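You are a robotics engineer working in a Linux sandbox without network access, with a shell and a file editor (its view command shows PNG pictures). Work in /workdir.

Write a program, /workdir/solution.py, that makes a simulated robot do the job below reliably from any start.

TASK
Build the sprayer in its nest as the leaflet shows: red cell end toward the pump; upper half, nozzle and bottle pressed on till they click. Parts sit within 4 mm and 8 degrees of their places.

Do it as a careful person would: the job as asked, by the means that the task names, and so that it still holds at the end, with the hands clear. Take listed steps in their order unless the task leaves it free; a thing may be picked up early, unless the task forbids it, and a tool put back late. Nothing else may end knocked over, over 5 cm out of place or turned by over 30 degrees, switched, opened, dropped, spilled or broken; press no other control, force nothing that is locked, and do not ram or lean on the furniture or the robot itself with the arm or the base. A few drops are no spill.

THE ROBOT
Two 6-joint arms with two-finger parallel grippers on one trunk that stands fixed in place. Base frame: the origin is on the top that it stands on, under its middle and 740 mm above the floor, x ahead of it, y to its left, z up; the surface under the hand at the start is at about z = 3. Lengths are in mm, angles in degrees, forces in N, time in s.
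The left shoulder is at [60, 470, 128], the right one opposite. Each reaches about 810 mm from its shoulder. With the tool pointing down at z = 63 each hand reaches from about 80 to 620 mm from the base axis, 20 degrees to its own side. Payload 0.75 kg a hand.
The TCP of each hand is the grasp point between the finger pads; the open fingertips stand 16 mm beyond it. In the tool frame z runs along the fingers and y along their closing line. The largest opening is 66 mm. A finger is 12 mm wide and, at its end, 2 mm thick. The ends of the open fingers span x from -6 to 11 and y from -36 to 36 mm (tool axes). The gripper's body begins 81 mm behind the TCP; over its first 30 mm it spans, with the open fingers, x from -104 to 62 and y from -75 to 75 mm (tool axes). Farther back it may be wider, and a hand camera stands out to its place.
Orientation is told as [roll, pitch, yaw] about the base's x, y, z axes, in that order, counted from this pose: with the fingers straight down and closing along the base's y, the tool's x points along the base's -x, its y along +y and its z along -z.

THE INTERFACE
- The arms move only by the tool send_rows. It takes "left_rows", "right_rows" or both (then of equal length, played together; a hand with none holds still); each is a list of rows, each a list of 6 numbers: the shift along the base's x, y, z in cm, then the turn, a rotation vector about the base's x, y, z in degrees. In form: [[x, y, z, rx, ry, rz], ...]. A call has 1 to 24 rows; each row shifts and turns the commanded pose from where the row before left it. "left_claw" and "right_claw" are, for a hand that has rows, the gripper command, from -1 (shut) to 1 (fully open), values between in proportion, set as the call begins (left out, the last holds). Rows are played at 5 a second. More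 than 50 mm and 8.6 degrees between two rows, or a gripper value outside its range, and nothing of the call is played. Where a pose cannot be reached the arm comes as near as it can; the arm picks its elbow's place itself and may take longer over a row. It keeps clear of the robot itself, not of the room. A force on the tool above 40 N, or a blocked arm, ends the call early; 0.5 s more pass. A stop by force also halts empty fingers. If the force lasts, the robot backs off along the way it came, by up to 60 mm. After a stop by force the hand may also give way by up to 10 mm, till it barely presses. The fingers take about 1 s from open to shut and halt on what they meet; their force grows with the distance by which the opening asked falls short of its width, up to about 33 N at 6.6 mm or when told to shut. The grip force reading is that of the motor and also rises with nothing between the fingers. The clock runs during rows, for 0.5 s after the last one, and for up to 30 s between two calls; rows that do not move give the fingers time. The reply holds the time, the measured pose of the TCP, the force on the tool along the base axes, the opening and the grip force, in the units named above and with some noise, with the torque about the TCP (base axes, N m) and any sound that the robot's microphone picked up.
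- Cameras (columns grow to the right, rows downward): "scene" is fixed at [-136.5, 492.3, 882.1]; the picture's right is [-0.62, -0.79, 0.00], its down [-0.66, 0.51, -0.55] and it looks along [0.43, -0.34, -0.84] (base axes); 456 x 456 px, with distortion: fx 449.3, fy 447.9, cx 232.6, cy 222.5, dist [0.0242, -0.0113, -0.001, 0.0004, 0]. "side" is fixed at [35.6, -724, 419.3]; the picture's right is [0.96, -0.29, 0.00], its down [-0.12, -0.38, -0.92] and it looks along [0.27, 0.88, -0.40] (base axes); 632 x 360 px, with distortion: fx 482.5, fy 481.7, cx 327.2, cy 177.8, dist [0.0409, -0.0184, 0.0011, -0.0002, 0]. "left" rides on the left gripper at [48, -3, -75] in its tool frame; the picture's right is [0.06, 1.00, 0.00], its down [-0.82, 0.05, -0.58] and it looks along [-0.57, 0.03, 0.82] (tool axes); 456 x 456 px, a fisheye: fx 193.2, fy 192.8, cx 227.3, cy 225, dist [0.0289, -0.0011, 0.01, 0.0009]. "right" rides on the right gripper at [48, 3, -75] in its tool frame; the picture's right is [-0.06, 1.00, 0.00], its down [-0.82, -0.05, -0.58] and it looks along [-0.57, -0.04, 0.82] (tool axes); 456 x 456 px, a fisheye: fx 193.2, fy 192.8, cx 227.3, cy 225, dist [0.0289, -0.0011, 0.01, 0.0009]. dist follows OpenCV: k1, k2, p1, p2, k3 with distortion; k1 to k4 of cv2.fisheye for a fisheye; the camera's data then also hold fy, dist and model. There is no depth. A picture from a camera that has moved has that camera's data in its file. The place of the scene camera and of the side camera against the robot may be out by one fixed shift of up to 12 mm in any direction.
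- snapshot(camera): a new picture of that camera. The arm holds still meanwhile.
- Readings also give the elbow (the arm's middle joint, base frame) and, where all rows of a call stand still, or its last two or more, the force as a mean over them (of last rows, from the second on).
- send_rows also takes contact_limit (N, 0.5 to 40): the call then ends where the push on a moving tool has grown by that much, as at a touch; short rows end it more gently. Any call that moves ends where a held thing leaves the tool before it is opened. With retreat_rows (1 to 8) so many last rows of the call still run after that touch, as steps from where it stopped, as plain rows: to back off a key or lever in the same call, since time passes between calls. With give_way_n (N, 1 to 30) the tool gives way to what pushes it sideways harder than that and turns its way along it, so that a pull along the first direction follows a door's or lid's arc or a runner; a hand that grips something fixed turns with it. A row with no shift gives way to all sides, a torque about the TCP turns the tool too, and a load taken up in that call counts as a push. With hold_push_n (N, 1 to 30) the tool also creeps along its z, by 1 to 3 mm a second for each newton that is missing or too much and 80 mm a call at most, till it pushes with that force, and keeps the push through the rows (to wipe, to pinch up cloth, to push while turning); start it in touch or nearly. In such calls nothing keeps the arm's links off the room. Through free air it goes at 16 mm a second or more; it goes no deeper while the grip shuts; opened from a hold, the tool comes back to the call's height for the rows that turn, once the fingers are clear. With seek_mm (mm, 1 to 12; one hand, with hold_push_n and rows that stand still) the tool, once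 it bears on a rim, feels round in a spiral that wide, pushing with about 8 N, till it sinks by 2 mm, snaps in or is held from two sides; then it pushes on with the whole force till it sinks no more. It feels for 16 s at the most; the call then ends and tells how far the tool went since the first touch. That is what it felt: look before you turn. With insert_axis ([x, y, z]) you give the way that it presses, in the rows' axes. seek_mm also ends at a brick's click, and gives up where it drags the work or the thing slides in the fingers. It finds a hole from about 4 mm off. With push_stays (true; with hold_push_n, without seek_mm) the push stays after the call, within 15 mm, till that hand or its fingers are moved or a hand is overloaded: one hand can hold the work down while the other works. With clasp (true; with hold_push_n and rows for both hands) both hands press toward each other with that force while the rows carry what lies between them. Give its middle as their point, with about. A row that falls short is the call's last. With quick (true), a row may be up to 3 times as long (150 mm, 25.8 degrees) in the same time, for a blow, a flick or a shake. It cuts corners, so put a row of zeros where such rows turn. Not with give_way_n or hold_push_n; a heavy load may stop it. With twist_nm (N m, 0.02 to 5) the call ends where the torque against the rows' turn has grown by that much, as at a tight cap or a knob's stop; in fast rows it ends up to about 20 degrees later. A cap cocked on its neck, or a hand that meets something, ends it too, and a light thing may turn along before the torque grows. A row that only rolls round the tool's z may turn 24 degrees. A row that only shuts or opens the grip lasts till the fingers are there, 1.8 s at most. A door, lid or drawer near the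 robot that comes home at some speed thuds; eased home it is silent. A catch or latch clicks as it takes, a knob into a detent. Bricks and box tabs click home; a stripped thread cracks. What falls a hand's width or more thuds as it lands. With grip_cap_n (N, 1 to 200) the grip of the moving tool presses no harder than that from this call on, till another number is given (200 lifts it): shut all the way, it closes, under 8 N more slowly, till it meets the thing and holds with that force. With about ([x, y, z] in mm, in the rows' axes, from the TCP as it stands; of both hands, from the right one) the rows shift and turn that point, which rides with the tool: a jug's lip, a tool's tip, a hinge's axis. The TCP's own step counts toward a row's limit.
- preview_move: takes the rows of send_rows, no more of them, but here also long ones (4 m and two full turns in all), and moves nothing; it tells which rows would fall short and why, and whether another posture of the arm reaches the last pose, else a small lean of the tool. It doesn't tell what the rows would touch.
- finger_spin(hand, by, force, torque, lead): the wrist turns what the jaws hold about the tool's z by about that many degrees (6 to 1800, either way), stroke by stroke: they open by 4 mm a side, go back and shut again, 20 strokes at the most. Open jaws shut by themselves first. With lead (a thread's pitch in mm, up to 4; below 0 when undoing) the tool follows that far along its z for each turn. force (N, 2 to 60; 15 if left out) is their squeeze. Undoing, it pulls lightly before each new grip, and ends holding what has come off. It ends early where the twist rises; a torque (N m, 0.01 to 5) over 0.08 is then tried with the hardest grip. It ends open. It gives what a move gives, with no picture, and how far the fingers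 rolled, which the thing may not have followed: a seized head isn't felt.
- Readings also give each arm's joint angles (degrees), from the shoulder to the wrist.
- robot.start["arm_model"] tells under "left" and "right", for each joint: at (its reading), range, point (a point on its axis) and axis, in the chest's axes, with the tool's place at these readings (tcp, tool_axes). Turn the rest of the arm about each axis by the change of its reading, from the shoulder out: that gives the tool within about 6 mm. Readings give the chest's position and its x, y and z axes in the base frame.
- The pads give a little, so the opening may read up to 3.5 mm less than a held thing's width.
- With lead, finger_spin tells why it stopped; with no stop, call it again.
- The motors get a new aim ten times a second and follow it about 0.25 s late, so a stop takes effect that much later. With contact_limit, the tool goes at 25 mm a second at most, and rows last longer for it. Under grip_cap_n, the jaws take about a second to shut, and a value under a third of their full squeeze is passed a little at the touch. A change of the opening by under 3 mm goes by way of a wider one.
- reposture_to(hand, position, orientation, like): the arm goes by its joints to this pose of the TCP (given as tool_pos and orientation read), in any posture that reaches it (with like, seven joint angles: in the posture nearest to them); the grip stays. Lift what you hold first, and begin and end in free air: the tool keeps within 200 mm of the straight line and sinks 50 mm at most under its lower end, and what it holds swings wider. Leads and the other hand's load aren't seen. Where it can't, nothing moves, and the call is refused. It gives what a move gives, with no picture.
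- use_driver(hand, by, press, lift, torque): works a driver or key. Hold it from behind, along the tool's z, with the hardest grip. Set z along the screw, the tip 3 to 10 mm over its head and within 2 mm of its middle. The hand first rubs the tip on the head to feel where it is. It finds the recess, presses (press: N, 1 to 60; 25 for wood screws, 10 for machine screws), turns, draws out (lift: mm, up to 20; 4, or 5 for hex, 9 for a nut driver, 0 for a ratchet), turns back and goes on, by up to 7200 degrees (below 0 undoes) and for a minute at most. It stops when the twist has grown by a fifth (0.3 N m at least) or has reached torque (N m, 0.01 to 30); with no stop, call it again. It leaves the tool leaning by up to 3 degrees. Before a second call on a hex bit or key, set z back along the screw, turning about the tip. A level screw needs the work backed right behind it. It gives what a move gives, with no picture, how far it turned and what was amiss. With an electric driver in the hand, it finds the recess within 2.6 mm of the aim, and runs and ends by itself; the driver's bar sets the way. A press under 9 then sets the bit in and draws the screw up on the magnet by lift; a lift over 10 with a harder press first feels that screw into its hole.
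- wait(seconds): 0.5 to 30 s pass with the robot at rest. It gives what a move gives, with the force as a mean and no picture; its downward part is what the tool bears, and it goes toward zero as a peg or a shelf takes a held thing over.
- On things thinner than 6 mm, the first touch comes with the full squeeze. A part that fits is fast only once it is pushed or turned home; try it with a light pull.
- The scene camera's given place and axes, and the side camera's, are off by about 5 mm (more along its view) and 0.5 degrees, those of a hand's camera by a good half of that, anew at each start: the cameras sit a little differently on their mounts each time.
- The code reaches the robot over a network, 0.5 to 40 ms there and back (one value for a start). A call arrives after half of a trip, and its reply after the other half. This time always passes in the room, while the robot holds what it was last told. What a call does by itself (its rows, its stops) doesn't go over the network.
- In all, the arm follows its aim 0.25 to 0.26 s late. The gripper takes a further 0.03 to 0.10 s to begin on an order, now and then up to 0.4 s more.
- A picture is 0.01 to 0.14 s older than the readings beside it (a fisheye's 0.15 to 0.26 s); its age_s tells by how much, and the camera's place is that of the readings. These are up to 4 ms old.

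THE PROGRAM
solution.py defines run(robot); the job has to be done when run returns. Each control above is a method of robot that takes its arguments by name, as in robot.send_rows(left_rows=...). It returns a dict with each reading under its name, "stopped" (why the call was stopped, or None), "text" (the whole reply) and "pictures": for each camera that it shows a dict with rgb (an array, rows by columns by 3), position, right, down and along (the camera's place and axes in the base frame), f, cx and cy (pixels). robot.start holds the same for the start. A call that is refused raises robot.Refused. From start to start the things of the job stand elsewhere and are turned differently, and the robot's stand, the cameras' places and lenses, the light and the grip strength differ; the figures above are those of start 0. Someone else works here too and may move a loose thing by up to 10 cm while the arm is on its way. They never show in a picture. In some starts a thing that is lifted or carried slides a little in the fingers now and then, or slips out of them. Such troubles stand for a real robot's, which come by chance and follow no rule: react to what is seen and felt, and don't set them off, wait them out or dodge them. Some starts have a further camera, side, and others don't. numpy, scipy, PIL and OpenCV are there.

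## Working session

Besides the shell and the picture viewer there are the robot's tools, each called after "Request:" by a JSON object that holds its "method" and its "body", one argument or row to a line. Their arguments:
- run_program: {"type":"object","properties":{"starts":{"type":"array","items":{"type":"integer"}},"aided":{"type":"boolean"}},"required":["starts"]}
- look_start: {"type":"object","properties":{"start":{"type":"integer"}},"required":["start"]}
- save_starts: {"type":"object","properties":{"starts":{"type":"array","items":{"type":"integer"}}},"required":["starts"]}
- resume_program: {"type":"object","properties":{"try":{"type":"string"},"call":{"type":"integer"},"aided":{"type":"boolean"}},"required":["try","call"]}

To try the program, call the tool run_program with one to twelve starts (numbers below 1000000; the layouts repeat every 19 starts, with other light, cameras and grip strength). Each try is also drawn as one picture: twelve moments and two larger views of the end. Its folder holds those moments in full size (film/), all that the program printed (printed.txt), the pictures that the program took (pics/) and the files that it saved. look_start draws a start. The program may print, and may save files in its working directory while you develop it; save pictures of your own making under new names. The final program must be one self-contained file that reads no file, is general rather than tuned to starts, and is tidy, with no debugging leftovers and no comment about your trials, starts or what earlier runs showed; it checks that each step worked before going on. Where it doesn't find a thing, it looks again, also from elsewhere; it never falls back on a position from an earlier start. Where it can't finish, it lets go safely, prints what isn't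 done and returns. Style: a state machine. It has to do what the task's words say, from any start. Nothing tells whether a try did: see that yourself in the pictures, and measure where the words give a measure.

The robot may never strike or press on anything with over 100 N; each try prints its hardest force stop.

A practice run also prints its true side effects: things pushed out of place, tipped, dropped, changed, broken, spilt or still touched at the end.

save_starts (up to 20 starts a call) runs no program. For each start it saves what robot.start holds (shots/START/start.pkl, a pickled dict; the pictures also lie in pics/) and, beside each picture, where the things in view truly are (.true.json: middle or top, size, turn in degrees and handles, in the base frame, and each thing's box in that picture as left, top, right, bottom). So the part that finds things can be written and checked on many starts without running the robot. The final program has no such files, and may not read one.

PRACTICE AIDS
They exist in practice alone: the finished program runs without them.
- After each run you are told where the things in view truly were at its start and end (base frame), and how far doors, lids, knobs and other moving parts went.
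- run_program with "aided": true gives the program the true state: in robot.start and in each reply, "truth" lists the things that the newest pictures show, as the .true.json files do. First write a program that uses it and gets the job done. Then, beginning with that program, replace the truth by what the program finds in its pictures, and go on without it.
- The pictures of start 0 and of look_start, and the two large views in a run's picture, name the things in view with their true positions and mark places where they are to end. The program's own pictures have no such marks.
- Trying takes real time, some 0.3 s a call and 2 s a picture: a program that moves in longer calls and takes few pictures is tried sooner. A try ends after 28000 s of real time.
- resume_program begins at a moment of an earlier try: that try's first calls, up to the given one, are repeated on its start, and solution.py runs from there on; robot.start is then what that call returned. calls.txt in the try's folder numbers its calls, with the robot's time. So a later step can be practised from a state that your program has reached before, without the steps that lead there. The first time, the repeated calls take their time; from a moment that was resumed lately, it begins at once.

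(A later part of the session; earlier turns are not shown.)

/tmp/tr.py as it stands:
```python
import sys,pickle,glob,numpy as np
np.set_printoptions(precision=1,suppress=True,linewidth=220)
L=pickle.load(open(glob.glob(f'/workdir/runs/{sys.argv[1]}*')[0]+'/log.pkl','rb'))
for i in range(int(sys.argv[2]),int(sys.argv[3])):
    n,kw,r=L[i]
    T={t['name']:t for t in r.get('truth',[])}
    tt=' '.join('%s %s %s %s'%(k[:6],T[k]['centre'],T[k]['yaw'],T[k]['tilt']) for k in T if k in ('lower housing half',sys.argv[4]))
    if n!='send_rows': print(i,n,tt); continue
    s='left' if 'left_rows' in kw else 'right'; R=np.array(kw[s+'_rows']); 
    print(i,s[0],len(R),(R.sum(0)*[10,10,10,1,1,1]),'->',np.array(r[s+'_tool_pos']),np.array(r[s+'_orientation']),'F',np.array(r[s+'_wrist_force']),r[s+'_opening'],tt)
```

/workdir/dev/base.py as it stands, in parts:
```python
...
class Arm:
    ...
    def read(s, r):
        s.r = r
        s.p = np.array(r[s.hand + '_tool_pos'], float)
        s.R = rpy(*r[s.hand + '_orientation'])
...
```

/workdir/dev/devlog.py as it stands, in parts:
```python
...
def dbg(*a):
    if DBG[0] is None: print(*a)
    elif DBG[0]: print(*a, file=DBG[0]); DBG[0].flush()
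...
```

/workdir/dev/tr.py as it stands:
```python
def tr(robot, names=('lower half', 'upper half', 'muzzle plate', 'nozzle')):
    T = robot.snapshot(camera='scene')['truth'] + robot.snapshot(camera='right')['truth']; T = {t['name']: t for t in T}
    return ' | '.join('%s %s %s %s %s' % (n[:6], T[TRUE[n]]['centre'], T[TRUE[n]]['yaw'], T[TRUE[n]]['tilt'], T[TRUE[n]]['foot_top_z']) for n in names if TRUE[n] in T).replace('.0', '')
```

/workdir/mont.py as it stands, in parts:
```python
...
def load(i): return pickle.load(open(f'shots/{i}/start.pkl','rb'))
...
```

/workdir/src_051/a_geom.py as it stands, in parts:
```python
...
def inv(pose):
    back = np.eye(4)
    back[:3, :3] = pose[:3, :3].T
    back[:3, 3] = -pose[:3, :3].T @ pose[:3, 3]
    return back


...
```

```bash
cd /workdir && cat > dev/cells.py <<'E'
import sys,glob,pickle,re,numpy as np
np.set_printoptions(precision=1,suppress=True,linewidth=220)
name=sys.argv[2] if len(sys.argv)>2 else 'cell'
TN={'cell':'purple battery cell','pump':'sprayer pump'}[name]
for d in sorted(glob.glob('runs/'+sys.argv[1])):
    try: lines=open(d+'/dbg.txt').read().split('\n'); L=pickle.load(open(d+'/log.pkl','rb')); C=pickle.load(open(d+'/cps.pkl','rb'))
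    except Exception as e: continue
    def tr(i):
        T={}
        for l in L[:i+1]:
            for t in (l[2] or {}).get('truth',[]): T[t['name']]=t
        if TN not in T: return None
        c,l=T[TN],T['lower housing half']
        a=np.radians(l['yaw']+90); R=np.array([[np.cos(a),np.sin(a)],[-np.sin(a),np.cos(a)]])
        return np.r_[R@(np.array(c['centre'][:2])-l['centre'][:2]),c['centre'][2]]
    for k,l in enumerate(lines):
        m=re.match(r'STATE bed %s call (\d+)'%name,l)
        if not m: continue
        j=k+1; st=[]
        while j<len(lines) and not lines[j].startswith('STATE'): st.append(lines[j]); j+=1
        if j>=len(lines) or 'check' not in lines[j]: continue
        c=int(lines[j].split()[-1])
        looks=[int(x.split()[1]) for x in st if 'look' in x]
        se=[x.strip() for x in st if 'settle' in x]; to=[x.strip() for x in st if 'touch' in x]
        # est pose at release
        cp=C.get(c); 
        own={dict((kk[1],vv) for kk,vv in t[1])['name'][1]:dict((kk[1],vv) for kk,vv in t[1])['own'][1] for t in cp['things']}
        seat=np.array([-98.8,80.3,-5]) if name=='cell' else np.array([0,12,0])
        est=(np.linalg.inv(own['lower half'])@own[name])[:3,3]-seat
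        ax=(np.linalg.inv(own['lower half'])@own[name])[:3,0]
        jj=j+1; off=''
        while jj<len(lines) and not lines[jj].startswith('STATE'):
            if 'offset' in lines[jj]: off=lines[jj].split('[')[1].split(']')[0]
            jj+=1
        side=[x.split()[2] for x in st if 'look' in x][-1]
        print(d[5:],side,'estrel',est,'tilt %.1f'%np.degrees(np.arcsin(ax[2])),'| true look',tr(looks[-1]),'after',tr(c+1),'|',np.array(off.split(),float), lines[jj].split()[1] if jj<len(lines) and lines[jj] else '')
E
python dev/cells.py "0[45]*_*" | tail -75
```

```text
044_start30 l estrel [-0.2 -0.4  8.3] tilt 0.2 | true look [-38.8  84.7  33. ] after [-39.6  82.7  23. ] | [-1.1  1.6 10.1  0.   7.1 -4.3] recover
044_start30 l estrel [ 0.2 -0.4  9. ] tilt -0.0 | true look [-40.2  84.   31. ] after [-39.  84.  23.] | [-1.5  2.5  4.   0.   3.7 -2.9] recover
044_start30 l estrel [-0.5  0.2  6.1] tilt 0.0 | true look [-40.2  84.   32. ] after [-40.5  83.7  23. ] | [-1.8  2.6  5.2  0.   5.4 -3.8] recover
044_start30 l estrel [-0.   0.3  7.4] tilt 0.2 | true look [-40.8  84.9  33. ] after [-40.5  84.7  23. ] | [-2.   3.3  4.9  0.   4.9 -3.7] recover
044_start30 l estrel [-1.2  0.6  6. ] tilt 0.2 | true look [-40.8  84.9  33. ] after [-41.  83.  23.] | [-1.6  2.3  9.9  0.   9.  -4.3] recover
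044_start31 r estrel [-0.5 -1.9  2.9] tilt -0.2 | true look [-38.  80.  33.] after [-39.6  80.7  23. ] | [-0.4 -0.9  1.4  0.   0.2 -0.2] choose
044_start33 l estrel [-0.8  0.8  6.9] tilt -0.1 | true look [-43.  81.  38.] after [-41.  80.  27.] | [-1.7 -0.8  0.7 -0.   0.1  0.6] choose
044_start34 l estrel [ 0.5 -1.3  7.3] tilt -0.3 | true look [-39.  79.  35.] after [-39.  80.  23.] | [ 0.  -0.6  9.1  0.   5.3 -0.3] recover
044_start34 l estrel [ 0.2 -0.1  7.7] tilt 0.2 | true look [-39.6  84.2  32. ] after [-37.5  84.7  23. ] | [ 1.   2.8  1.1  0.   0.1 -2.7] choose
044_start35 l estrel [-0.4  0.2  7.7] tilt 0.2 | true look [-38.  81.  34.] after [-38.  82.  23.] | [-0.3 -0.1  4.6  0.   4.2 -0.2] recover
044_start35 l estrel [ 0.7 -0.8  7.8] tilt 0.2 | true look [-40.2  85.   32. ] after [-39.  84.  23.] | [ 0.1  2.1  8.6  0.   3.9 -5.3] recover
044_start35 l estrel [ 1.6 -1.2  7.5] tilt 0.1 | true look [-37.7  84.1  32. ] after [-39.  84.  23.] | [ 1.   2.9 10.6 -0.  -5.  -4.1] recover
044_start36 l estrel [-0.3  0.5  5.2] tilt -0.0 | true look [-38.  80.  38.] after [-36.  79.  27.] | [ 0.4 -0.9 -0.4 -0.  -0.3 -0.3] choose
044_start37 r estrel [-0.7 -1.   3.4] tilt -0.0 | true look [-39.  80.  36.] after [-40.  79.  23.] | [-0.5 -1.2  1.  -0.   0.1  0.2] choose
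046_start38 l estrel [ 0.3 -1.1  7.7] tilt 0.1 | true look [-39.  80.  35.] after [-38.6  79.7  23. ] | [ 0.9 -0.6 -0.1 -0.   1.2  0.4] choose
046_start39 r estrel [0.7 1.7 6.8] tilt 0.8 | true look [-40.  82.  32.] after [-39.  79.  23.] | [ 1.7 -1.3  0.1  0.   0.7 -0. ] choose
046_start40 r estrel [-0.8  0.9  7.4] tilt -0.7 | true look [-39.  79.  32.] after [-40.  79.  23.] | [ 0.7 -1.2 -0.4  0.   0.8 -0.1] choose
046_start41 r estrel [-0.7 -2.1  4.1] tilt 0.2 | true look [-39.  80.  28.] after [-39.6  81.7  23. ] | [ 1.3  0.  -0.9  0.   1.  -0.1] choose
046_start42 l estrel [-0.4  1.7  6.3] tilt -0.1 | true look [-39.  80.  34.] after [-39.3  78.4  24. ] | [ 0.4  2.1  1.1  0.  -0.5  2.5] choose
046_start43 l estrel [-1.9  1.5  5. ] tilt -0.6 | true look [-39.  79.  34.] after [-40.  79.  23.] | [-0.6 -1.3  0.7  0.   0.9 -0. ] choose
046_start44 r estrel [-0.5 -1.   6.7] tilt -0.5 | true look [-40.  80.  34.] after [-39.  79.  23.] | [ 1.4 -1.2  0.4 -0.   1.2 -0.3] choose
046_start45 l estrel [0.  0.9 6.2] tilt 0.7 | true look [-40.  80.  36.] after [-40.6  80.7  23. ] | [ 0.2 -0.7 -0.7  0.   1.2 -0. ] choose
046_start46 l estrel [-0.3  0.2  5.1] tilt 0.2 | true look [-40.  80.  34.] after [-40.6  79.7  23. ] | [-1.4 -1.2  0.4 -0.  -0.4  0.3] choose
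046_start47 l estrel [-0.   0.2  7.5] tilt -0.1 | true look [-38.  80.  34.] after [-38.6  79.7  23. ] | [ 1.4 -1.2 -0.3  0.   0.7 -0.3] choose
046_start51 l estrel [-0.7  0.6  5.8] tilt -0.6 | true look [-39.  80.  33.] after [-40.2  80.5  23. ] | [ 0.4 -0.7  0.2  0.   0.8 -0.6] choose
046_start54 l estrel [-0.8  0.4  7.5] tilt -0.1 | true look [-41.  80.  36.] after [-39.6  79.7  23. ] | [-1.2 -1.  -0.1  0.   0.8 -0.1] choose
048_start48 l estrel [0.4 0.3 6.9] tilt 0.4 | true look [-39.  79.  35.] after [-38.6  80.7  23. ] | [ 1.   0.   1.  -0.   2.9 -2.1] choose
048_start49 l estrel [0.2 0.2 6.6] tilt -0.1 | true look [-40.  80.  35.] after [-38.6  79.7  23. ] | [ 0.3 -0.8  1.6 -0.   2.4 -0.5] choose
048_start50 r estrel [ 0.  -0.3  5.2] tilt 0.1 | true look [-39.  79.  29.] after [-39.  79.  23.] | [ 1.2 -1.2  0.2  0.   0.7 -0.2] choose
048_start52 l estrel [-0.2 -0.2  6.4] tilt -0.5 | true look [-40.  81.  35.] after [-40.6  79.7  23. ] | [-0.3 -0.8 -0.5 -0.   1.1  1. ] choose
048_start53 l estrel [0.7 0.9 6.2] tilt -0.0 | true look [-39.  80.  35.] after [-38.6  79.7  23. ] | [ 1.  -0.6 -0.   0.   0.5 -0.3] choose
048_start55 l estrel [-0.6  0.7  6.4] tilt -0.1 | true look [-39.  80.  38.] after [-40.  80.  23.] | [ 0.7 -1.2 -1.8 -0.  -0.   2. ] choose
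048_start56 r estrel [-0.1  1.   6.3] tilt -0.7 | true look [-39.  79.  30.] after [-40.  80.  23.] | [ 1.2 -0.7 -0.6 -0.   1.9 -0.1] choose
048_start58 r estrel [-0.2 -1.6  6.2] tilt 0.3 | true look [-42.  79.  32.] after [-41.  80.  23.] | [-0.7 -0.8 -0.2 -0.   1.3  0.4] choose
048_start59 r estrel [ 0.2 -0.1  6.9] tilt -0.3 | true look [-39.  80.  30.] after [-38.  80.  23.] | [ 1.3 -0.4  0.8  0.   0.2 -0.2] choose
048_start60 r estrel [-0.4  0.4  7.9] tilt -0.4 | true look [-42.  80.  34.] after [-42.  81.  27.] | [-1.8  0.2  3.2  0.   8.9 -0.4] tamp
048_start60 r estrel [ 0.3 -0.6  6.7] tilt 0.6 | true look [-41.2  84.1  33. ] after [-41.6  82.7  23. ] | [-0.8  1.6 -0.2  0.   0.7 -4. ] choose
048_start61 l estrel [-0.8  0.5  6.8] tilt -0.0 | true look [-38.4  80.3  33. ] after [-39.  81.  23.] | [ 1.5  0.7 -0.2 -0.   0.3  1.1] choose
049_start49 l estrel [ 0.4 -0.4  7.1] tilt 0.2 | true look [-40.  81.  35.] after [-37.6  80.7  23. ] | [ 1.2 -0.8  0.6 -0.   1.3 -0.5] choose
049_start55 l estrel [ 0.6 -1.3  7.3] tilt 0.3 | true look [-39.  80.  37.] after [-39.  80.  23.] | [ 0.  -0.9 -0.2 -0.  -0.8  0.5] choose
049_start57 l estrel [0.4 0.4 7. ] tilt -0.2 | true look [-38.  80.  35.] after [-36.6  79.7  23. ] | [ 1.9 -1.1  0.3 -0.   0.6  0.3] choose
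049_start61 l estrel [-0.4 -0.6  6.2] tilt 0.3 | true look [-39.  80.  36.] after [-40.  79.  23.] | [ 0.5 -0.3 -0.7 -0.   1.8  1.3] choose
049_start62 l estrel [-1.   0.5  6.9] tilt -0.4 | true look [-39.  79.  34.] after [-40.  79.  23.] | [ 0.3 -1.3  0.2  0.   0.8 -0. ] choose
049_start63 r estrel [ 0.4 -0.2  7.6] tilt 0.1 | true look [-42.  80.  31.] after [-41.  81.  23.] | [-0.8 -0.5 -1.1  0.  -4.1  3.3] choose
049_start65 l estrel [0.1 0.  7.6] tilt 0.2 | true look [-37.6  82.7  35. ] after [-38.6  79.7  23. ] | [ 0.4 -1.3 -0.1  0.   0.5 -0.1] choose
049_start66 l estrel [-0.   1.3  5.5] tilt -0.2 | true look [-39.  79.  34.] after [-39.  79.  23.] | [ 0.8  0.8  2.6 -0.  -2.2  0.4] choose
049_start67 r estrel [-0.4  0.9  6.5] tilt 0.2 | true look [-41.  81.  30.] after [-40.  80.  23.] | [ 0.5 -0.6 -0.1 -0.   0.7  1.5] choose
049_start69 r estrel [-0.1  1.   3.7] tilt 0.3 | true look [-39.  83.  34.] after [-38.  80.  23.] | [ 1.3 -0.5  1.1 -0.   2.3 -0.7] choose
049_start70 l estrel [0.6 0.3 6.3] tilt -0.6 | true look [-37.  80.  34.] after [-37.6  80.7  23. ] | [ 1.3  0.1  1.9  0.  -2.   1.2] choose
050_start61 l estrel [ 0.2 -0.1  7.4] tilt 0.2 | true look [-40.  80.  36.] after [-40.  80.  23.] | [ 0.7 -0.4 -0.3  0.   0.6 -0.4] choose
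050_start64 l estrel [0.5 0.5 7.4] tilt 0.9 | true look [-38.  82.  35.] after [-39.  79.  23.] | [ 1.1  0.3  2.6 -0.  -3.6  3. ] choose
050_start66 l estrel [-1.   0.6  7.1] tilt -0.6 | true look [-38.  80.  35.] after [-41.  80.  23.] | [ 0.4 -0.9 -1.3  0.   0.1 -1.3] choose
050_start68 l estrel [0.2 1.  5.1] tilt -0.3 | true look [-39.  80.  37.] after [-40.2  80.5  23. ] | [-0.3  2.6 -0.1 -0.   0.3  1.9] inspect
050_start71 l estrel [0.6 0.7 6.9] tilt 0.2 | true look [-43.  81.  36.] after [-41.  79.  23.] | [-0.1 -0.7 -0.6 -0.   2.4  1. ] choose
050_start72 l estrel [-0.6  0.9  5.6] tilt -0.7 | true look [-40.  79.  35.] after [-39.6  80.7  23. ] | [ 0.1 -0.6 -0.3  0.   0.6 -0.2] choose
050_start73 l estrel [1.2 0.  6.9] tilt -0.0 | true look [-37.  79.  34.] after [-39.  80.  23.] | [ 0.9 -0.1  1.3 -0.  -2.9  1.2] choose
050_start74 l estrel [ 1.1 -0.2  7.6] tilt 0.3 | true look [-38.  80.  36.] after [-40.  82.  23.] | [ 0.5  1.   0.9  0.   2.4 -1.4] choose
050_start75 r estrel [-0. -1.  6.] tilt -1.0 | true look [-39.  81.  31.] after [-39.  80.  23.] | [ 1.1 -0.9  0.2  0.   1.  -0.1] choose
050_start76 l estrel [-1.   1.2  5.7] tilt -0.2 | true look [-40.  80.  34.] after [-38.6  79.7  23. ] | [ 0.5 -1.1  0.2  0.   1.2  0.2] choose
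050_start77 r estrel [0.1 0.1 7.5] tilt -0.2 | true look [-42.  80.  34.] after [-40.  79.  23.] | [ 0.2 -0.9 -0.8  0.   0.6 -0.5] choose
050_start78 l estrel [-0.  -0.6  6.4] tilt -1.2 | true look [-41.  79.  37.] after [-40.6  78.7  27. ] | [-1.1 -0.7  5.   0.   8.3  0.7] tamp
051_start74 l estrel [0.6 0.1 6.8] tilt -0.0 | true look [-37.  81.  35.] after [-37.6  80.7  23. ] | [2.  0.2 0.5 0.  1.2 0.1] choose
051_start79 r estrel [ 1.  -0.1  6.3] tilt 0.1 | true look [-42.  80.  35.] after [-41.  80.  23.] | [-0.4 -0.1 -0.9 -0.   1.9  0.3] choose
051_start80 r estrel [-1.  -0.8  7.3] tilt -0.2 | true look [-40.  80.  31.] after [-39.  79.  23.] | [-0.5 -0.8  1.  -0.  -3.1  1.1] choose
051_start81 l estrel [-0.4 -1.2  6.5] tilt -0.3 | true look [-42.  80.  37.] after [-41.  81.  23.] | [-1.3 -0.3 -0.7 -0.   0.9 -0.1] choose
051_start82 r estrel [ 0.8 -1.1  4.4] tilt 0.1 | true look [-39.  81.  37.] after [-39.  79.  23.] | [ 1.6 -1.2  0.1 -0.   1.1  0.2] choose
051_start83 l estrel [ 1.2 -1.3  8.6] tilt 1.2 | true look [-37.6  81.7  34. ] after [-37.  80.  27.] | [ 2.  -0.3  6.3  0.  -5.  -3.6] tamp
051_start84 l estrel [-0.8  0.4  7.5] tilt 0.4 | true look [-39.  80.  33.] after [-38.6  79.7  23. ] | [ 0.6 -0.9  0.5 -0.   2.7 -0.1] choose
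051_start85 l estrel [0.6 0.2 8.5] tilt 0.3 | true look [-36.  80.  35.] after [-37.  80.  27.] | [ 2.5  0.1  5.1  0.  -6.8 -0.4] tamp
051_start85 l estrel [0.4 0.7 7. ] tilt -0.0 | true look [-36.6  85.   36. ] after [-36.5  84.7  27. ] | [ 0.7  3.2  4.  -0.  -9.3 -1.7] tamp
051_start85 l estrel [2.6 0.5 6.9] tilt 1.0 | true look [-37.2  84.8  36. ] after [-38.3  82.9  24. ] | [ 2.  -0.3  0.4  0.   0.4 -0.4] inspect
051_start86 r estrel [0.2 0.  7.5] tilt -0.1 | true look [-40.  82.  33.] after [-38.  80.  23.] | [ 0.7 -1.1 -0.1 -0.  -1.1  0.1] choose
051_start87 l estrel [-0.7  1.2  6.2] tilt 0.0 | true look [-39.  79.  35.] after [-38.9  80.1  23. ] | [-2.5  2.5  0.8 -0.   0.6  0.4] inspect
051_start88 r estrel [0.8 0.9 5.4] tilt 1.0 | true look [-38.6  80.7  35. ] after [-39.6  79.7  23. ] | [ 0.5 -1.2  0.7  0.   0.1 -0.2] choose
051_start89 l estrel [-0.5  0.5  6.5] tilt -0.2 | true look [-40.  80.  34.] after [-39.6  79.7  23. ] | [ 0.3 -0.5 -0.5 -0.   1.8  1.3] choose
```

```bash
cd /workdir && python dev/cells.py "0[45]*_*" pump | awk '{print}' | cut -c1-170 | tail -50 | grep -v "choose$"; python dev/cells.py "0[45]*_*" pump | wc -l;  grep -h "gripped" runs/05*/dbg.txt | awk '{k=$2; v=($3 ~ /^[0-9]/)?$3:$4; a[k]=a[k]" "v} END{for(k in a) print k, a[k]}'
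```

```text
050_start64 l estrel [ 1.2 -0.9  4.5] tilt 0.4 | true look [59. -3. 40.] after [60. -5. 28.] | [ 0.6 -1.   3.   0.   8.4  2.6] tamp
67
switch  4.9 4.9 4.7 4.8 4.6 4.9 5.0 5.1 4.8 4.8 5.1 5.0 5.0 4.9 5.1 4.9 5.0 4.8 5.4 4.8 4.8 4.8 4.7 4.8 4.9 5.2 5.1 5.0 4.9 4.8 4.7 4.8 5.1 4.7 4.9 4.7 4.6 4.8
muzzle  4.7 4.6 4.6 4.3 4.7 4.5 4.4 4.6 4.3 4.1 4.6 4.6 4.2 4.7 4.3 4.3 4.2 4.6 4.5 4.7 4.1 4.3 4.4 4.2 4.8 4.7
cell  13.4 13.3 12.9 13.0 13.1 13.2 13.1 13.2 13.3 13.5 13.3 12.9 13.1 13.0 13.1 12.9 12.6 13.4 13.4 12.9 12.9 13.4 13.1 13.4 13.0 13.0 13.0 13.0 13.3 13.4 13.2 13.2 13.3 15.5 23.5 13.4 13.2 13.2 13.0 15.2 15.0 12.9 13.3 13.2 13.3 13.4 13.3 12.9
lower  14.2 13.9 14.3 14.0 14.0 34.9 14.3 14.0 14.3 34.7 34.4 14.5 14.2 14.3 34.8 14.1 14.3 34.7 14.3 14.2 14.0 14.3 14.0 34.6 13.9 13.9 34.1 34.4 14.2
pump  23.3 23.1 23.3 23.2 23.0 22.9 23.0 23.1 23.0 23.0 22.8 23.0 23.0 23.2 22.9 23.2 22.7 23.0 22.8 22.9 22.9 23.2 22.9 23.2 22.9 23.2 23.2 22.7 22.5 23.1 22.9 22.6
upper  34.9 34.7 34.5 34.5 33.3 34.1 14.3 34.8 34.3 14.1 35.0 13.9 34.4 34.0 34.7 34.7 14.0 34.1 33.4 34.7 34.5 34.5 34.8 14.0 14.2 34.5
bottle  34.9 34.4 34.4 34.4 34.7 34.4 34.5 34.6 34.9 34.6 34.7 34.5 34.7 34.2 34.7 34.4 34.6 34.6 34.5 34.3 34.6 34.6
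nozzle  16.6 16.6 16.4 16.6 16.3 16.6 16.6 16.6 16.4 16.7 16.6 16.6 16.5 16.5 16.6 16.4 16.5 16.8 16.7 16.5 16.4 16.4 16.3 16.2 16.7
collar  21.5 21.4 21.4 21.5 21.7 21.3 21.6 21.4 21.4 21.8 21.5 21.5 21.5 21.3 21.4 21.7 21.6 21.8 21.9 21.5 21.2 21.5 21.4
```

```bash
cd /workdir && grep -n "SETBACK\|CUT" runs/051_start79/dbg.txt runs/051_start87/dbg.txt | cut -c1-220; grep -n -B14 -A12 "no way" runs/051_start79/dbg.txt | grep -v guess | cut -c1-170 | head -90
```

```text
runs/051_start79/dbg.txt:320:CUT right None ["right hand out of reach, approached as far as the arm can: row 7 (row 7: the arm would meet the robot's body; short by 3.0 mm and 0.0 degrees)"]
runs/051_start79/dbg.txt:321:SETBACK it found no way there; nothing moved
runs/051_start79/dbg.txt:329:CUT right None ["right hand out of reach, approached as far as the arm can: row 7 (row 7: the arm would meet the robot's body; short by 3.0 mm and 0.0 degrees)"]
runs/051_start79/dbg.txt:330:SETBACK it found no way there; nothing moved
runs/051_start79/dbg.txt:338:CUT right None ["right hand out of reach, approached as far as the arm can: row 6 (row 6: the arm would meet the robot's body; short by 3.0 mm and 0.0 degrees)"]
runs/051_start79/dbg.txt:339:SETBACK the right arm was stopped: out of reach
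runs/051_start87/dbg.txt:286:SETBACK the lower half has left its seat
runs/051_start87/dbg.txt:319:SETBACK the pump is not where it was
runs/051_start87/dbg.txt:425:SETBACK the muzzle plate does not go down into its groove
runs/051_start87/dbg.txt:472:SETBACK the muzzle plate does not go down into its groove
runs/051_start87/dbg.txt:518:SETBACK the muzzle plate does not go down into its groove
307-   push [ -0.2 -10.6  -1.1  -0.1   0.   -0.2] [-2.4 -4.3  0.9]
308-   push [ 0.1 -8.5 -1.9 -0.4  0.   0.2] [-3.4 -6.4  0.5]
309-   push [ 0.2 -6.7 -2.  -0.7  0.   0.4] [-4.3 -9.4  0.5]
310-   HEARD snap 2
311-   push [ 0.2 -2.4 -1.5 -0.5  0.  -0.1] [-4.6 -9.8  0.6]
312-STATE release nozzle call 397
313-STATE check nozzle call 401
314-STATE choose nozzle call 401
315-STATE fetch bottle call 401
316-   plan bottle 4.4 right [-5  0  0] 9.0 lean 0 roll 0.0
317-   look 404 r nest 0.88/0.49 bottle 1.00/1.00
318-   look 406 r nest 0.90/0.47 bottle 1.00/1.00
319-   settle 1 [ 0.1  1.3  0.4  0.5 -0.2  0. ]
320-CUT right None ["right hand out of reach, approached as far as the arm can: row 7 (row 7: the arm would meet the robot's body; short by 3.0 mm and 0.0 degrees)"]
321:SETBACK it found no way there; nothing moved
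322-STATE recover bottle call 408
323-STATE choose bottle call 412
324-STATE fetch bottle call 412
325-   plan bottle 4.6 right [-5  0  0] 9.0 lean 10 roll 0.0
326-   look 414 r nest 0.90/0.48 bottle 1.00/1.00
327-   look 416 r nest 0.96/0.47 bottle 1.00/1.00
328-   settle 0 [-1.  -0.2 -1.  -0.3  0.4 -0. ]
329-CUT right None ["right hand out of reach, approached as far as the arm can: row 7 (row 7: the arm would meet the robot's body; short by 3.0 mm and 0.0 degrees)"]
330:SETBACK it found no way there; nothing moved
331-STATE recover bottle call 417
332-STATE choose bottle call 421
333-STATE fetch bottle call 421
334-   plan bottle 4.9 right [-5  0  0] 9.0 lean 10 roll 0.0
335-   look 424 r nest 0.87/0.32 bottle 1.00/1.00
336-   look 426 r nest 0.93/0.25 bottle 0.98/1.00
337-   settle 2 [ 0.7  0.6  0.9 -0.1  0.3  0.3]
338-CUT right None ["right hand out of reach, approached as far as the arm can: row 6 (row 6: the arm would meet the robot's body; short by 3.0 mm and 0.0 degrees)"]
339-SETBACK the right arm was stopped: out of reach
340-STATE recover bottle call 431
341-STATE choose bottle call 435
342-STATE fetch bottle call 435
```

```bash
cd /workdir && python /tmp/tr.py 051_start79 402 445 "sprayer bottle" | cut -c1-200; sed -n 340,350p runs/051_start79/dbg.txt; python - <<'E'
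import pickle
L=pickle.load(open('/workdir/runs/051_start79/log.pkl','rb'))
for i in (406,407,408,417,427,428,429,441,442): print(i, L[i][2].get('right_joint angles'), L[i][2].get('right_elbow'))
E
grep -h "plan bottle" runs/05*/dbg.txt | sort | uniq -c; grep -l "robot's body" runs/0[45]*/dbg.txt
```

```text
402 r 24 [-110.4 -186.1   -5.7  -21.3  -14.4   87.7] -> [ 141.9 -327.9   88.2] [-1.6  0.1  6.5] F [-0.4  0.1  3.2] 54.5 lower  [184.0, -18.0, 18.0] -89.0 0 spraye [139.0, -322.0, 24.0] -90.0 90
403 r 2 [0. 0. 0. 0. 0. 0.] -> [ 141.9 -327.8   87.5] [-1.6  0.1  6.5] F [0.5 1.7 3.4] 54.5 lower  [184.0, -18.0, 18.0] -89.0 0 spraye [139.0, -322.0, 24.0] -90.0 90
404 snapshot lower  [184.0, -18.0, 18.0] -89.0 0 spraye [139.0, -322.0, 24.0] -90.0 90
405 r 5 [  1.5  -0.1 -25.1   0.   -0.   -0.8] -> [ 143.5 -326.7   62.6] [-1.3 -0.1  6. ] F [0.  0.3 2. ] 54.5 lower  [184.0, -18.0, 18.0] -89.0 0 spraye [139.0, -322.0, 24.0] -90.0 90
406 snapshot lower  [184.0, -18.0, 18.0] -89.0 0 spraye [139.0, -322.0, 24.0] -90.0 90
407 r 2 [-1.3 -2.4 -0.6 -0.8  0.5  0.5] -> [ 142.4 -329.6   61.4] [-2.4  0.5  6.2] F [ 0.1 -1.   0.4] 54.5 lower  [184.0, -18.0, 18.0] -89.0 0 spraye [139.0, -322.0, 24.0] -90.0 90
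408 r 9 [  0.3   2.1 -27.8   0.7  -0.2   0.2] -> [ 141.9 -327.    43.4] [-2.   0.4  6.3] F [ 0.3 -0.3  2.2] 54.5 lower  [184.0, -18.0, 18.0] -89.0 0 spraye [139.0, -322.0, 24.0] -90.0 90
409 l 3 [0. 0. 0. 0. 0. 0.] -> [251.9 367.8 178.6] [-3.8 -2.1  0.3] F [ 0.6  0.7 -0.2] 0.0 lower  [184.0, -18.0, 18.0] -89.0 0 spraye [139.0, -322.0, 24.0] -90.0 90
410 r 3 [0. 0. 0. 0. 0. 0.] -> [ 141.8 -327.3   43.2] [-2.   0.4  6.4] F [ 0.1 -0.7  2.3] 54.5 lower  [184.0, -18.0, 18.0] -89.0 0 spraye [139.0, -322.0, 24.0] -90.0 90
411 r 4 [ 2.9  5.  15.8  1.3 -0.7 -0. ] -> [ 142.6 -326.1   54.6] [-1.7  0.1  6.3] F [ 0.4 -0.2 -4.2] 54.5 lower  [184.0, -18.0, 18.0] -89.0 0 spraye [139.0, -322.0, 24.0] -90.0 90
412 r 4 [ 0.5  0.7 16.7  0.4 -0.2 -0.1] -> [ 143.  -325.5   70.5] [-1.4 -0.1  6.2] F [ 0.8 -0.1 -4.2] 54.5 lower  [184.0, -18.0, 18.0] -89.0 0 spraye [139.0, -322.0, 24.0] -90.0 90
413 r 7 [ 7.6 -5.3 11.2 -1.3 11.2 -0.3] -> [ 152.9 -325.8   88. ] [-0.6 10.1  6.3] F [-0.4 -0.2  3.6] 54.5 lower  [184.0, -18.0, 18.0] -89.0 0 spraye [139.0, -322.0, 24.0] -90.0 90
414 snapshot lower  [184.0, -18.0, 18.0] -89.0 0 spraye [139.0, -322.0, 24.0] -90.0 90
415 r 5 [ -5.7  -1.4 -26.6  -0.1   0.4   0.3] -> [ 148.3 -328.3   61.8] [-0.4 10.5  6.2] F [0.7 1.2 3.3] 54.5 lower  [184.0, -18.0, 18.0] -89.0 0 spraye [139.0, -322.0, 24.0] -90.0 90
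416 snapshot lower  [184.0, -18.0, 18.0] -89.0 0 spraye [139.0, -322.0, 24.0] -90.0 90
417 r 8 [ -5.6  -0.3 -28.   -0.1   0.3   0.1] -> [ 143.4 -328.1   35.2] [-0.5 10.8  6.2] F [0.7 0.7 3. ] 54.5 lower  [184.0, -18.0, 18.0] -89.0 0 spraye [139.0, -322.0, 24.0] -90.0 90
418 l 3 [0. 0. 0. 0. 0. 0.] -> [251.9 367.8 178.7] [-3.8 -2.1  0.3] F [1.  0.  0.2] 0.0 lower  [184.0, -18.0, 18.0] -89.0 0 spraye [139.0, -322.0, 24.0] -90.0 90
419 r 3 [0. 0. 0. 0. 0. 0.] -> [ 143.1 -328.4   34.9] [-0.5 10.9  6.2] F [0.8 0.4 1.7] 54.5 lower  [184.0, -18.0, 18.0] -89.0 0 spraye [139.0, -322.0, 24.0] -90.0 90
420 r 4 [ 2.4  2.4 13.2  0.4 -0.5 -0.1] -> [ 141.2 -328.5   44.3] [-1.  11.4  6. ] F [ 0.1 -0.2 -4.7] 54.5 lower  [184.0, -18.0, 18.0] -89.0 0 spraye [139.0, -322.0, 24.0] -90.0 90
421 r 5 [-1.2 -1.  25.  -0.5  0.5 -0.5] -> [ 140.1 -329.4   69.5] [-1.5 12.   5.5] F [-0.3  1.  -4. ] 54.5 lower  [184.0, -18.0, 18.0] -89.0 0 spraye [139.0, -322.0, 24.0] -90.0 90
422 r 24 [  5.5   1.   25.1  28.7   2.6 157.3] -> [ 146.4 -326.9   95.8] [  4.2  -9.1 165.2] F [ 0.7  1.1 -0.7] 54.5 lower  [184.0, -18.0, 18.0] -89.0 0 spraye [139.0, -322.0, 24.0] -90.0 90
423 r 6 [ -2.6  -2.2 -11.8   2.7   1.3  20.4] -> [ 145.9 -328.6   87.6] [   0.6  -10.2 -174. ] F [ 0.7 -0.3  2.1] 54.5 lower  [184.0, -18.0, 18.0] -89.0 0 spraye [139.0, -322.0, 24.0] -90.0 90
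424 snapshot lower  [184.0, -18.0, 18.0] -89.0 0 spraye [139.0, -322.0, 24.0] -90.0 90
425 r 5 [ -5.7   1.9 -25.6  -0.    0.3   0.4] -> [ 139.2 -327.3   61.4] [   0.7  -10.5 -173.6] F [0.5 0.8 2.4] 54.5 lower  [184.0, -18.0, 18.0] -89.0 0 spraye [139.0, -322.0, 24.0] -90.0 90
426 snapshot lower  [184.0, -18.0, 18.0] -89.0 0 spraye [139.0, -322.0, 24.0] -90.0 90
427 r 2 [ 1.7 -1.  -0.   0.1  0.  -0.4] -> [ 140.3 -328.2   60.5] [   0.7  -10.7 -173.4] F [ 0.1 -1.   2.1] 54.5 lower  [184.0, -18.0, 18.0] -89.0 0 spraye [139.0, -322.0, 24.0] -90.0 90
428 r 2 [ 1.7  2.   2.9  1.  -1.  -0.7] -> [ 140.6 -327.7   61.1] [   0.5  -10.4 -174.1] F [ 1.7  2.7 -1.3] 54.5 lower  [184.0, -18.0, 18.0] -89.0 0 spraye [139.0, -322.0, 24.0] -90.0 90
429 r 7 [ -7.1  -0.8 -29.9  -0.9   1.1   1. ] -> [ 137.7 -325.9   37.6] [   0.5  -10.6 -173.9] F [0.6 1.4 2.5] 54.5 lower  [184.0, -18.0, 18.0] -89.0 0 spraye [139.0, -322.0, 24.0] -90.0 90
430 reposture_to lower  [184.0, -18.0, 18.0] -89.0 0 spraye [139.0, -322.0, 24.0] -90.0 90
431 r 3 [ 2.6 -0.3  9.8  0.1  0.3  0.1] -> [ 136.5 -330.3   43.1] [   1.2  -11.5 -174. ] F [-0.3 -0.1 -4.2] 54.5 lower  [184.0, -18.0, 18.0] -89.0 0 spraye [139.0, -322.0, 24.0] -90.0 90
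432 l 3 [0. 0. 0. 0. 0. 0.] -> [251.8 367.9 178.8] [-3.8 -2.1  0.3] F [ 0.  -0.4 -0.1] 0.0 lower  [184.0, -18.0, 18.0] -89.0 0 spraye [139.0, -322.0, 24.0] -90.0 90
433 r 3 [0. 0. 0. 0. 0. 0.] -> [ 136.8 -330.    43.5] [   1.1  -11.4 -174. ] F [ 0.2  1.5 -3.1] 54.5 lower  [184.0, -18.0, 18.0] -89.0 0 spraye [139.0, -322.0, 24.0] -90.0 90
434 r 4 [ 0.9  0.2 10.  -0.1 -0.1  0.2] -> [ 137.6 -329.7   52.7] [   1.3  -11.6 -173.8] F [-0.4  0.6 -3.6] 54.5 lower  [184.0, -18.0, 18.0] -89.0 0 spraye [139.0, -322.0, 24.0] -90.0 90
435 r 4 [ 0.3  0.2 16.4 -0.2  0.2  0.4] -> [ 138.8 -329.3   68.7] [   1.4  -11.7 -173.1] F [ 1.  -0.1 -3.2] 54.5 lower  [184.0, -18.0, 18.0] -89.0 0 spraye [139.0, -322.0, 24.0] -90.0 90
436 r 24 [  22.4    0.9   24.1  -44.6    3.5 -160.1] -> [ 162.4 -327.8   94.3] [ 5.7 19.8 21.6] F [-2.6 -1.8 -1.2] 54.5 lower  [184.0, -18.0, 18.0] -89.0 0 spraye [139.0, -322.0, 24.0] -90.0 90
437 r 5 [ -0.1  -1.5 -13.9  -5.1   0.7 -13.9] -> [ 164.1 -326.8   83.9] [ 0.7 21.1  5.9] F [0.5 0.2 3.6] 54.5 lower  [184.0, -18.0, 18.0] -89.0 0 spraye [139.0, -322.0, 24.0] -90.0 90
438 snapshot lower  [184.0, -18.0, 18.0] -89.0 0 spraye [139.0, -322.0, 24.0] -90.0 90
439 r 4 [-11.2  -0.8 -24.7  -0.2   0.    0.7] -> [ 154.  -327.7   59.1] [ 0.4 21.2  6.1] F [ 1.1 -0.1  2.3] 54.5 lower  [184.0, -18.0, 18.0] -89.0 0 spraye [139.0, -322.0, 24.0] -90.0 90
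440 snapshot lower  [184.0, -18.0, 18.0] -89.0 0 spraye [139.0, -322.0, 24.0] -90.0 90
441 r 2 [-2.  -0.9  0.7 -0.3  0.5  0.4] -> [ 152.1 -328.4   58.8] [ 0.2 21.8  6.4] F [-0.3 -0.3  0.7] 54.5 lower  [184.0, -18.0, 18.0] -89.0 0 spraye [139.0, -322.0, 24.0] -90.0 90
442 r 8 [ -8.8   1.  -26.8   0.5  -0.5  -0.1] -> [ 142.4 -327.9   33.3] [ 0.3 21.5  6.3] F [ 0.8 -0.9  2.2] 54.5 lower  [184.0, -18.0, 18.0] -89.0 0 spraye [139.0, -322.0, 24.0] -90.0 90
443 r 10 [ 0.8  0.4  1.  -0.1  0.  -0.2] -> [ 141.7 -327.9   32.6] [ 0.4 21.5  6.4] F [1.1 1.5 0.6] 34.7 lower  [184.0, -18.0, 18.0] -89.0 0 spraye [139.0, -322.0, 24.0] -90.0 90
444 r 4 [ 2.3  1.5 12.4  0.4 -0.7 -0.1] -> [ 141.3 -328.1   42. ] [ 0.3 21.7  6.4] F [-0.3  0.4 -5.4] 34.7 lower  [184.0, -18.0, 18.0] -89.0 0 spraye [138.0, -323.0, 34.0] -90.0 90
STATE recover bottle call 431
STATE choose bottle call 435
STATE fetch bottle call 435
   plan bottle 4.9 right [-5  0  0] 9.0 lean 20 roll 0.0
   look 438 r nest 0.85/0.43 bottle 0.98/1.00
   look 440 r nest 0.90/0.37 bottle 1.00/1.00
   settle 1 [ 0.4  0.5  0.4  0.4 -0.6 -0. ]
   settle 0 [ 0.2  0.1 -0.2  0.3 -0.3  0.2]
   gripped bottle 34.7 [-0.7  0.2 -0.8 -0.2 -0.3 -0.2]
   look 446 r nest 0.94/0.25 bottle 0.93/0.85
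STATE push bottle call 446
406 None None
407 [60.8, -26.8, 0.0, 149.4, -1.1, 59.7, 55.2] [19.8, -543.6, 422.6]
408 [61.1, -23.7, 0.0, 151.4, -1.0, 54.1, 55.3] [27.1, -526.7, 428.0]
417 [50.8, -17.3, 0.0, 149.3, 8.7, 56.4, 39.2] [41.2, -494.6, 433.5]
427 [51.9, -22.0, 0.0, 146.9, 7.9, 63.4, -138.8] [25.2, -515.0, 431.6]
428 [51.9, -22.3, 0.0, 146.9, 7.9, 63.2, -138.1] [24.9, -515.9, 429.5]
429 [52.7, -18.3, 0.0, 149.5, 8.7, 56.8, -138.8] [39.3, -499.2, 434.0]
441 [42.0, -13.0, 0.0, 142.2, 13.6, 69.3, 28.7] [52.1, -478.2, 431.8]
442 [43.9, -10.1, 0.0, 145.8, 14.9, 62.3, 28.5] [62.7, -467.0, 432.9]
      2    plan bottle 0.1 right [-5  0  0] 9.0 lean 0 roll 0.0
      2    plan bottle 0.6 right [-5  0  0] 9.0 lean 0 roll 0.0
      2    plan bottle 0.7 right [-5  0  0] 9.0 lean 0 roll 0.0
      1    plan bottle 1.1 right [-5  0  0] 9.0 lean 10 roll 0.0
      1    plan bottle 1.8 right [-5  0  0] 9.0 lean 0 roll 0.0
      2    plan bottle 1.8 right [-5  0  0] 9.0 lean 10 roll 0.0
      1    plan bottle 1.9 right [-5  0  0] 9.0 lean 0 roll 0.0
      1    plan bottle 1.9 right [-5  0  0] 9.0 lean 10 roll 0.0
      1    plan bottle 2.0 right [-5  0  0] 9.0 lean 0 roll 0.0
      1    plan bottle 2.1 right [-5  0  0] 9.0 lean 10 roll 0.0
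      1    plan bottle 2.1 right [-5  0  0] 9.0 lean 20 roll 0.0
      1    plan bottle 3.3 right [-5  0  0] 9.0 lean 0 roll 0.0
      1    plan bottle 3.4 right [-5  0  0] 9.0 lean 0 roll 0.0
      2    plan bottle 3.5 right [-5  0  0] 9.0 lean 0 roll 0.0
      1    plan bottle 4.4 right [-5  0  0] 9.0 lean 0 roll 0.0
      1    plan bottle 4.6 right [-5  0  0] 9.0 lean 10 roll 0.0
      3    plan bottle 4.9 right [-5  0  0] 9.0 lean 10 roll 0.0
      1    plan bottle 4.9 right [-5  0  0] 9.0 lean 20 roll 0.0
runs/040_start28/dbg.txt
runs/046_start41/dbg.txt
runs/048_start60/dbg.txt
runs/051_start79/dbg.txt
```

```bash
cd /workdir && sed -n 262,322p runs/051_start87/dbg.txt | grep -v "guess\|plan" | cut -c1-170
```

```text
   look 96 l nest 0.81/0.50 lower half 0.93/0.88
   offset lower half [ 0.6  1.   1.8 -0.1 -0.5 -0.1] T [285, 31, 18] -90 0 [8, 28]
STATE choose lower half call 96
STATE fetch cell call 96
   look 98 l nest 0.97/0.24 lower half 0.95/0.53 cell 0.96/0.98
   look 100 l nest 0.91/0.15 lower half 0.96/0.40 cell 0.82/0.97
   settle 0 [-0.6 -0.   0.1 -0.4 -0.2 -0.1]
   settle 0 [ 0.2  0.7 -0.7  0.1  0.  -0.2]
   gripped cell 13.3 [ 0.5  0.6  0.1 -0.2  0.1  0.1]
   look 105 l nest 0.95/0.21 lower half 0.92/0.54 cell 0.73/0.66
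STATE bed cell call 105
   look 107 l nest 0.97/0.23 lower half 0.76/0.48 cell 0.81/0.67
   look 110 l nest 0.86/0.18 lower half 0.76/0.46 cell 0.79/0.67
   settle 3 [ 0.1 -0.  -0.2 -0.4  0.1 -0.1]
   touch 4.0 F 1.9 1.99 lag 0.8
STATE check cell call 118
   look 119 l nest 0.99/0.29 lower half 0.26/0.64 cell 0.96/1.00
   look 121 l nest 0.61/0.48 lower half 0.22/0.88 cell 0.77/1.00
   offset cell [-2.5  2.5  0.8 -0.   0.6  0.4] T [242, 113, 23] -89 3 [16, 31]
STATE inspect cell call 121
   look 123 l nest 0.81/0.51 lower half 0.22/0.83
   look 126 r nest 0.98/0.48 lower half 0.23/0.78
   look 129 l nest 0.84/0.66 lower half 0.28/0.95
SETBACK the lower half has left its seat
STATE recover lower half call 129
STATE choose lower half call 131
STATE find lower half call 131
   look 133 l nest 0.80/0.69
   offset lower half [ 1.7  8.4  2.7 -0.4 -1.5  2.5] T [285, 35, 22] -87 2 [7, 37]
STATE choose lower half call 133
STATE fetch lower half call 133
   look 135 l nest 0.96/0.21 lower half 0.71/0.69
   look 137 l nest 0.85/0.15 lower half 0.69/0.56
   settle 0 [-0.4  1.  -0.9 -0.6  0.4  0.1]
   settle 0 [-0.7  0.  -0.6 -0.  -0.2  0.1]
   gripped lower half 34.1 [ 0.9 -0.2 -0.1  0.  -0.3  0.2]
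   look 142 l nest 0.96/0.17 lower half 0.48/0.44
STATE lay lower half call 142
   look 144 l nest 0.94/0.20 lower half 0.45/0.43
   look 147 l nest 0.84/0.14 lower half 0.66/0.44
   settle 0 [-0.4  0.8  0.1  0.2  0.3  0. ]
   look 149 l nest 0.98/0.08 lower half 0.73/0.45
   settle 0 [-0.3 -0.2 -0.4 -0.1 -0.1  0.2]
   touch 7.8 F 4.1 13.33 lag 1.7
   look 157 l nest 0.91/0.08 lower half 0.74/0.44
   offset lower half [-1.1  0.3  1.4 -0.1 -0.5 -0.1] T [285, 30, 18] -90 0 [8, 28]
STATE release lower half call 157
STATE check lower half call 161
   look 163 l nest 0.83/0.51 lower half 0.94/0.89
   offset lower half [ 0.6  0.1  1.9 -0.1 -0.5 -0.2] T [285, 30, 18] -90 0 [8, 28]
STATE choose lower half call 163
STATE fetch pump call 163
   look 166 r pump 0.00/1.00
SETBACK the pump is not where it was
STATE recover pump call 166
STATE inspect pump call 168
   look 171 l nest 0.83/0.52 lower half 0.82/0.82
```

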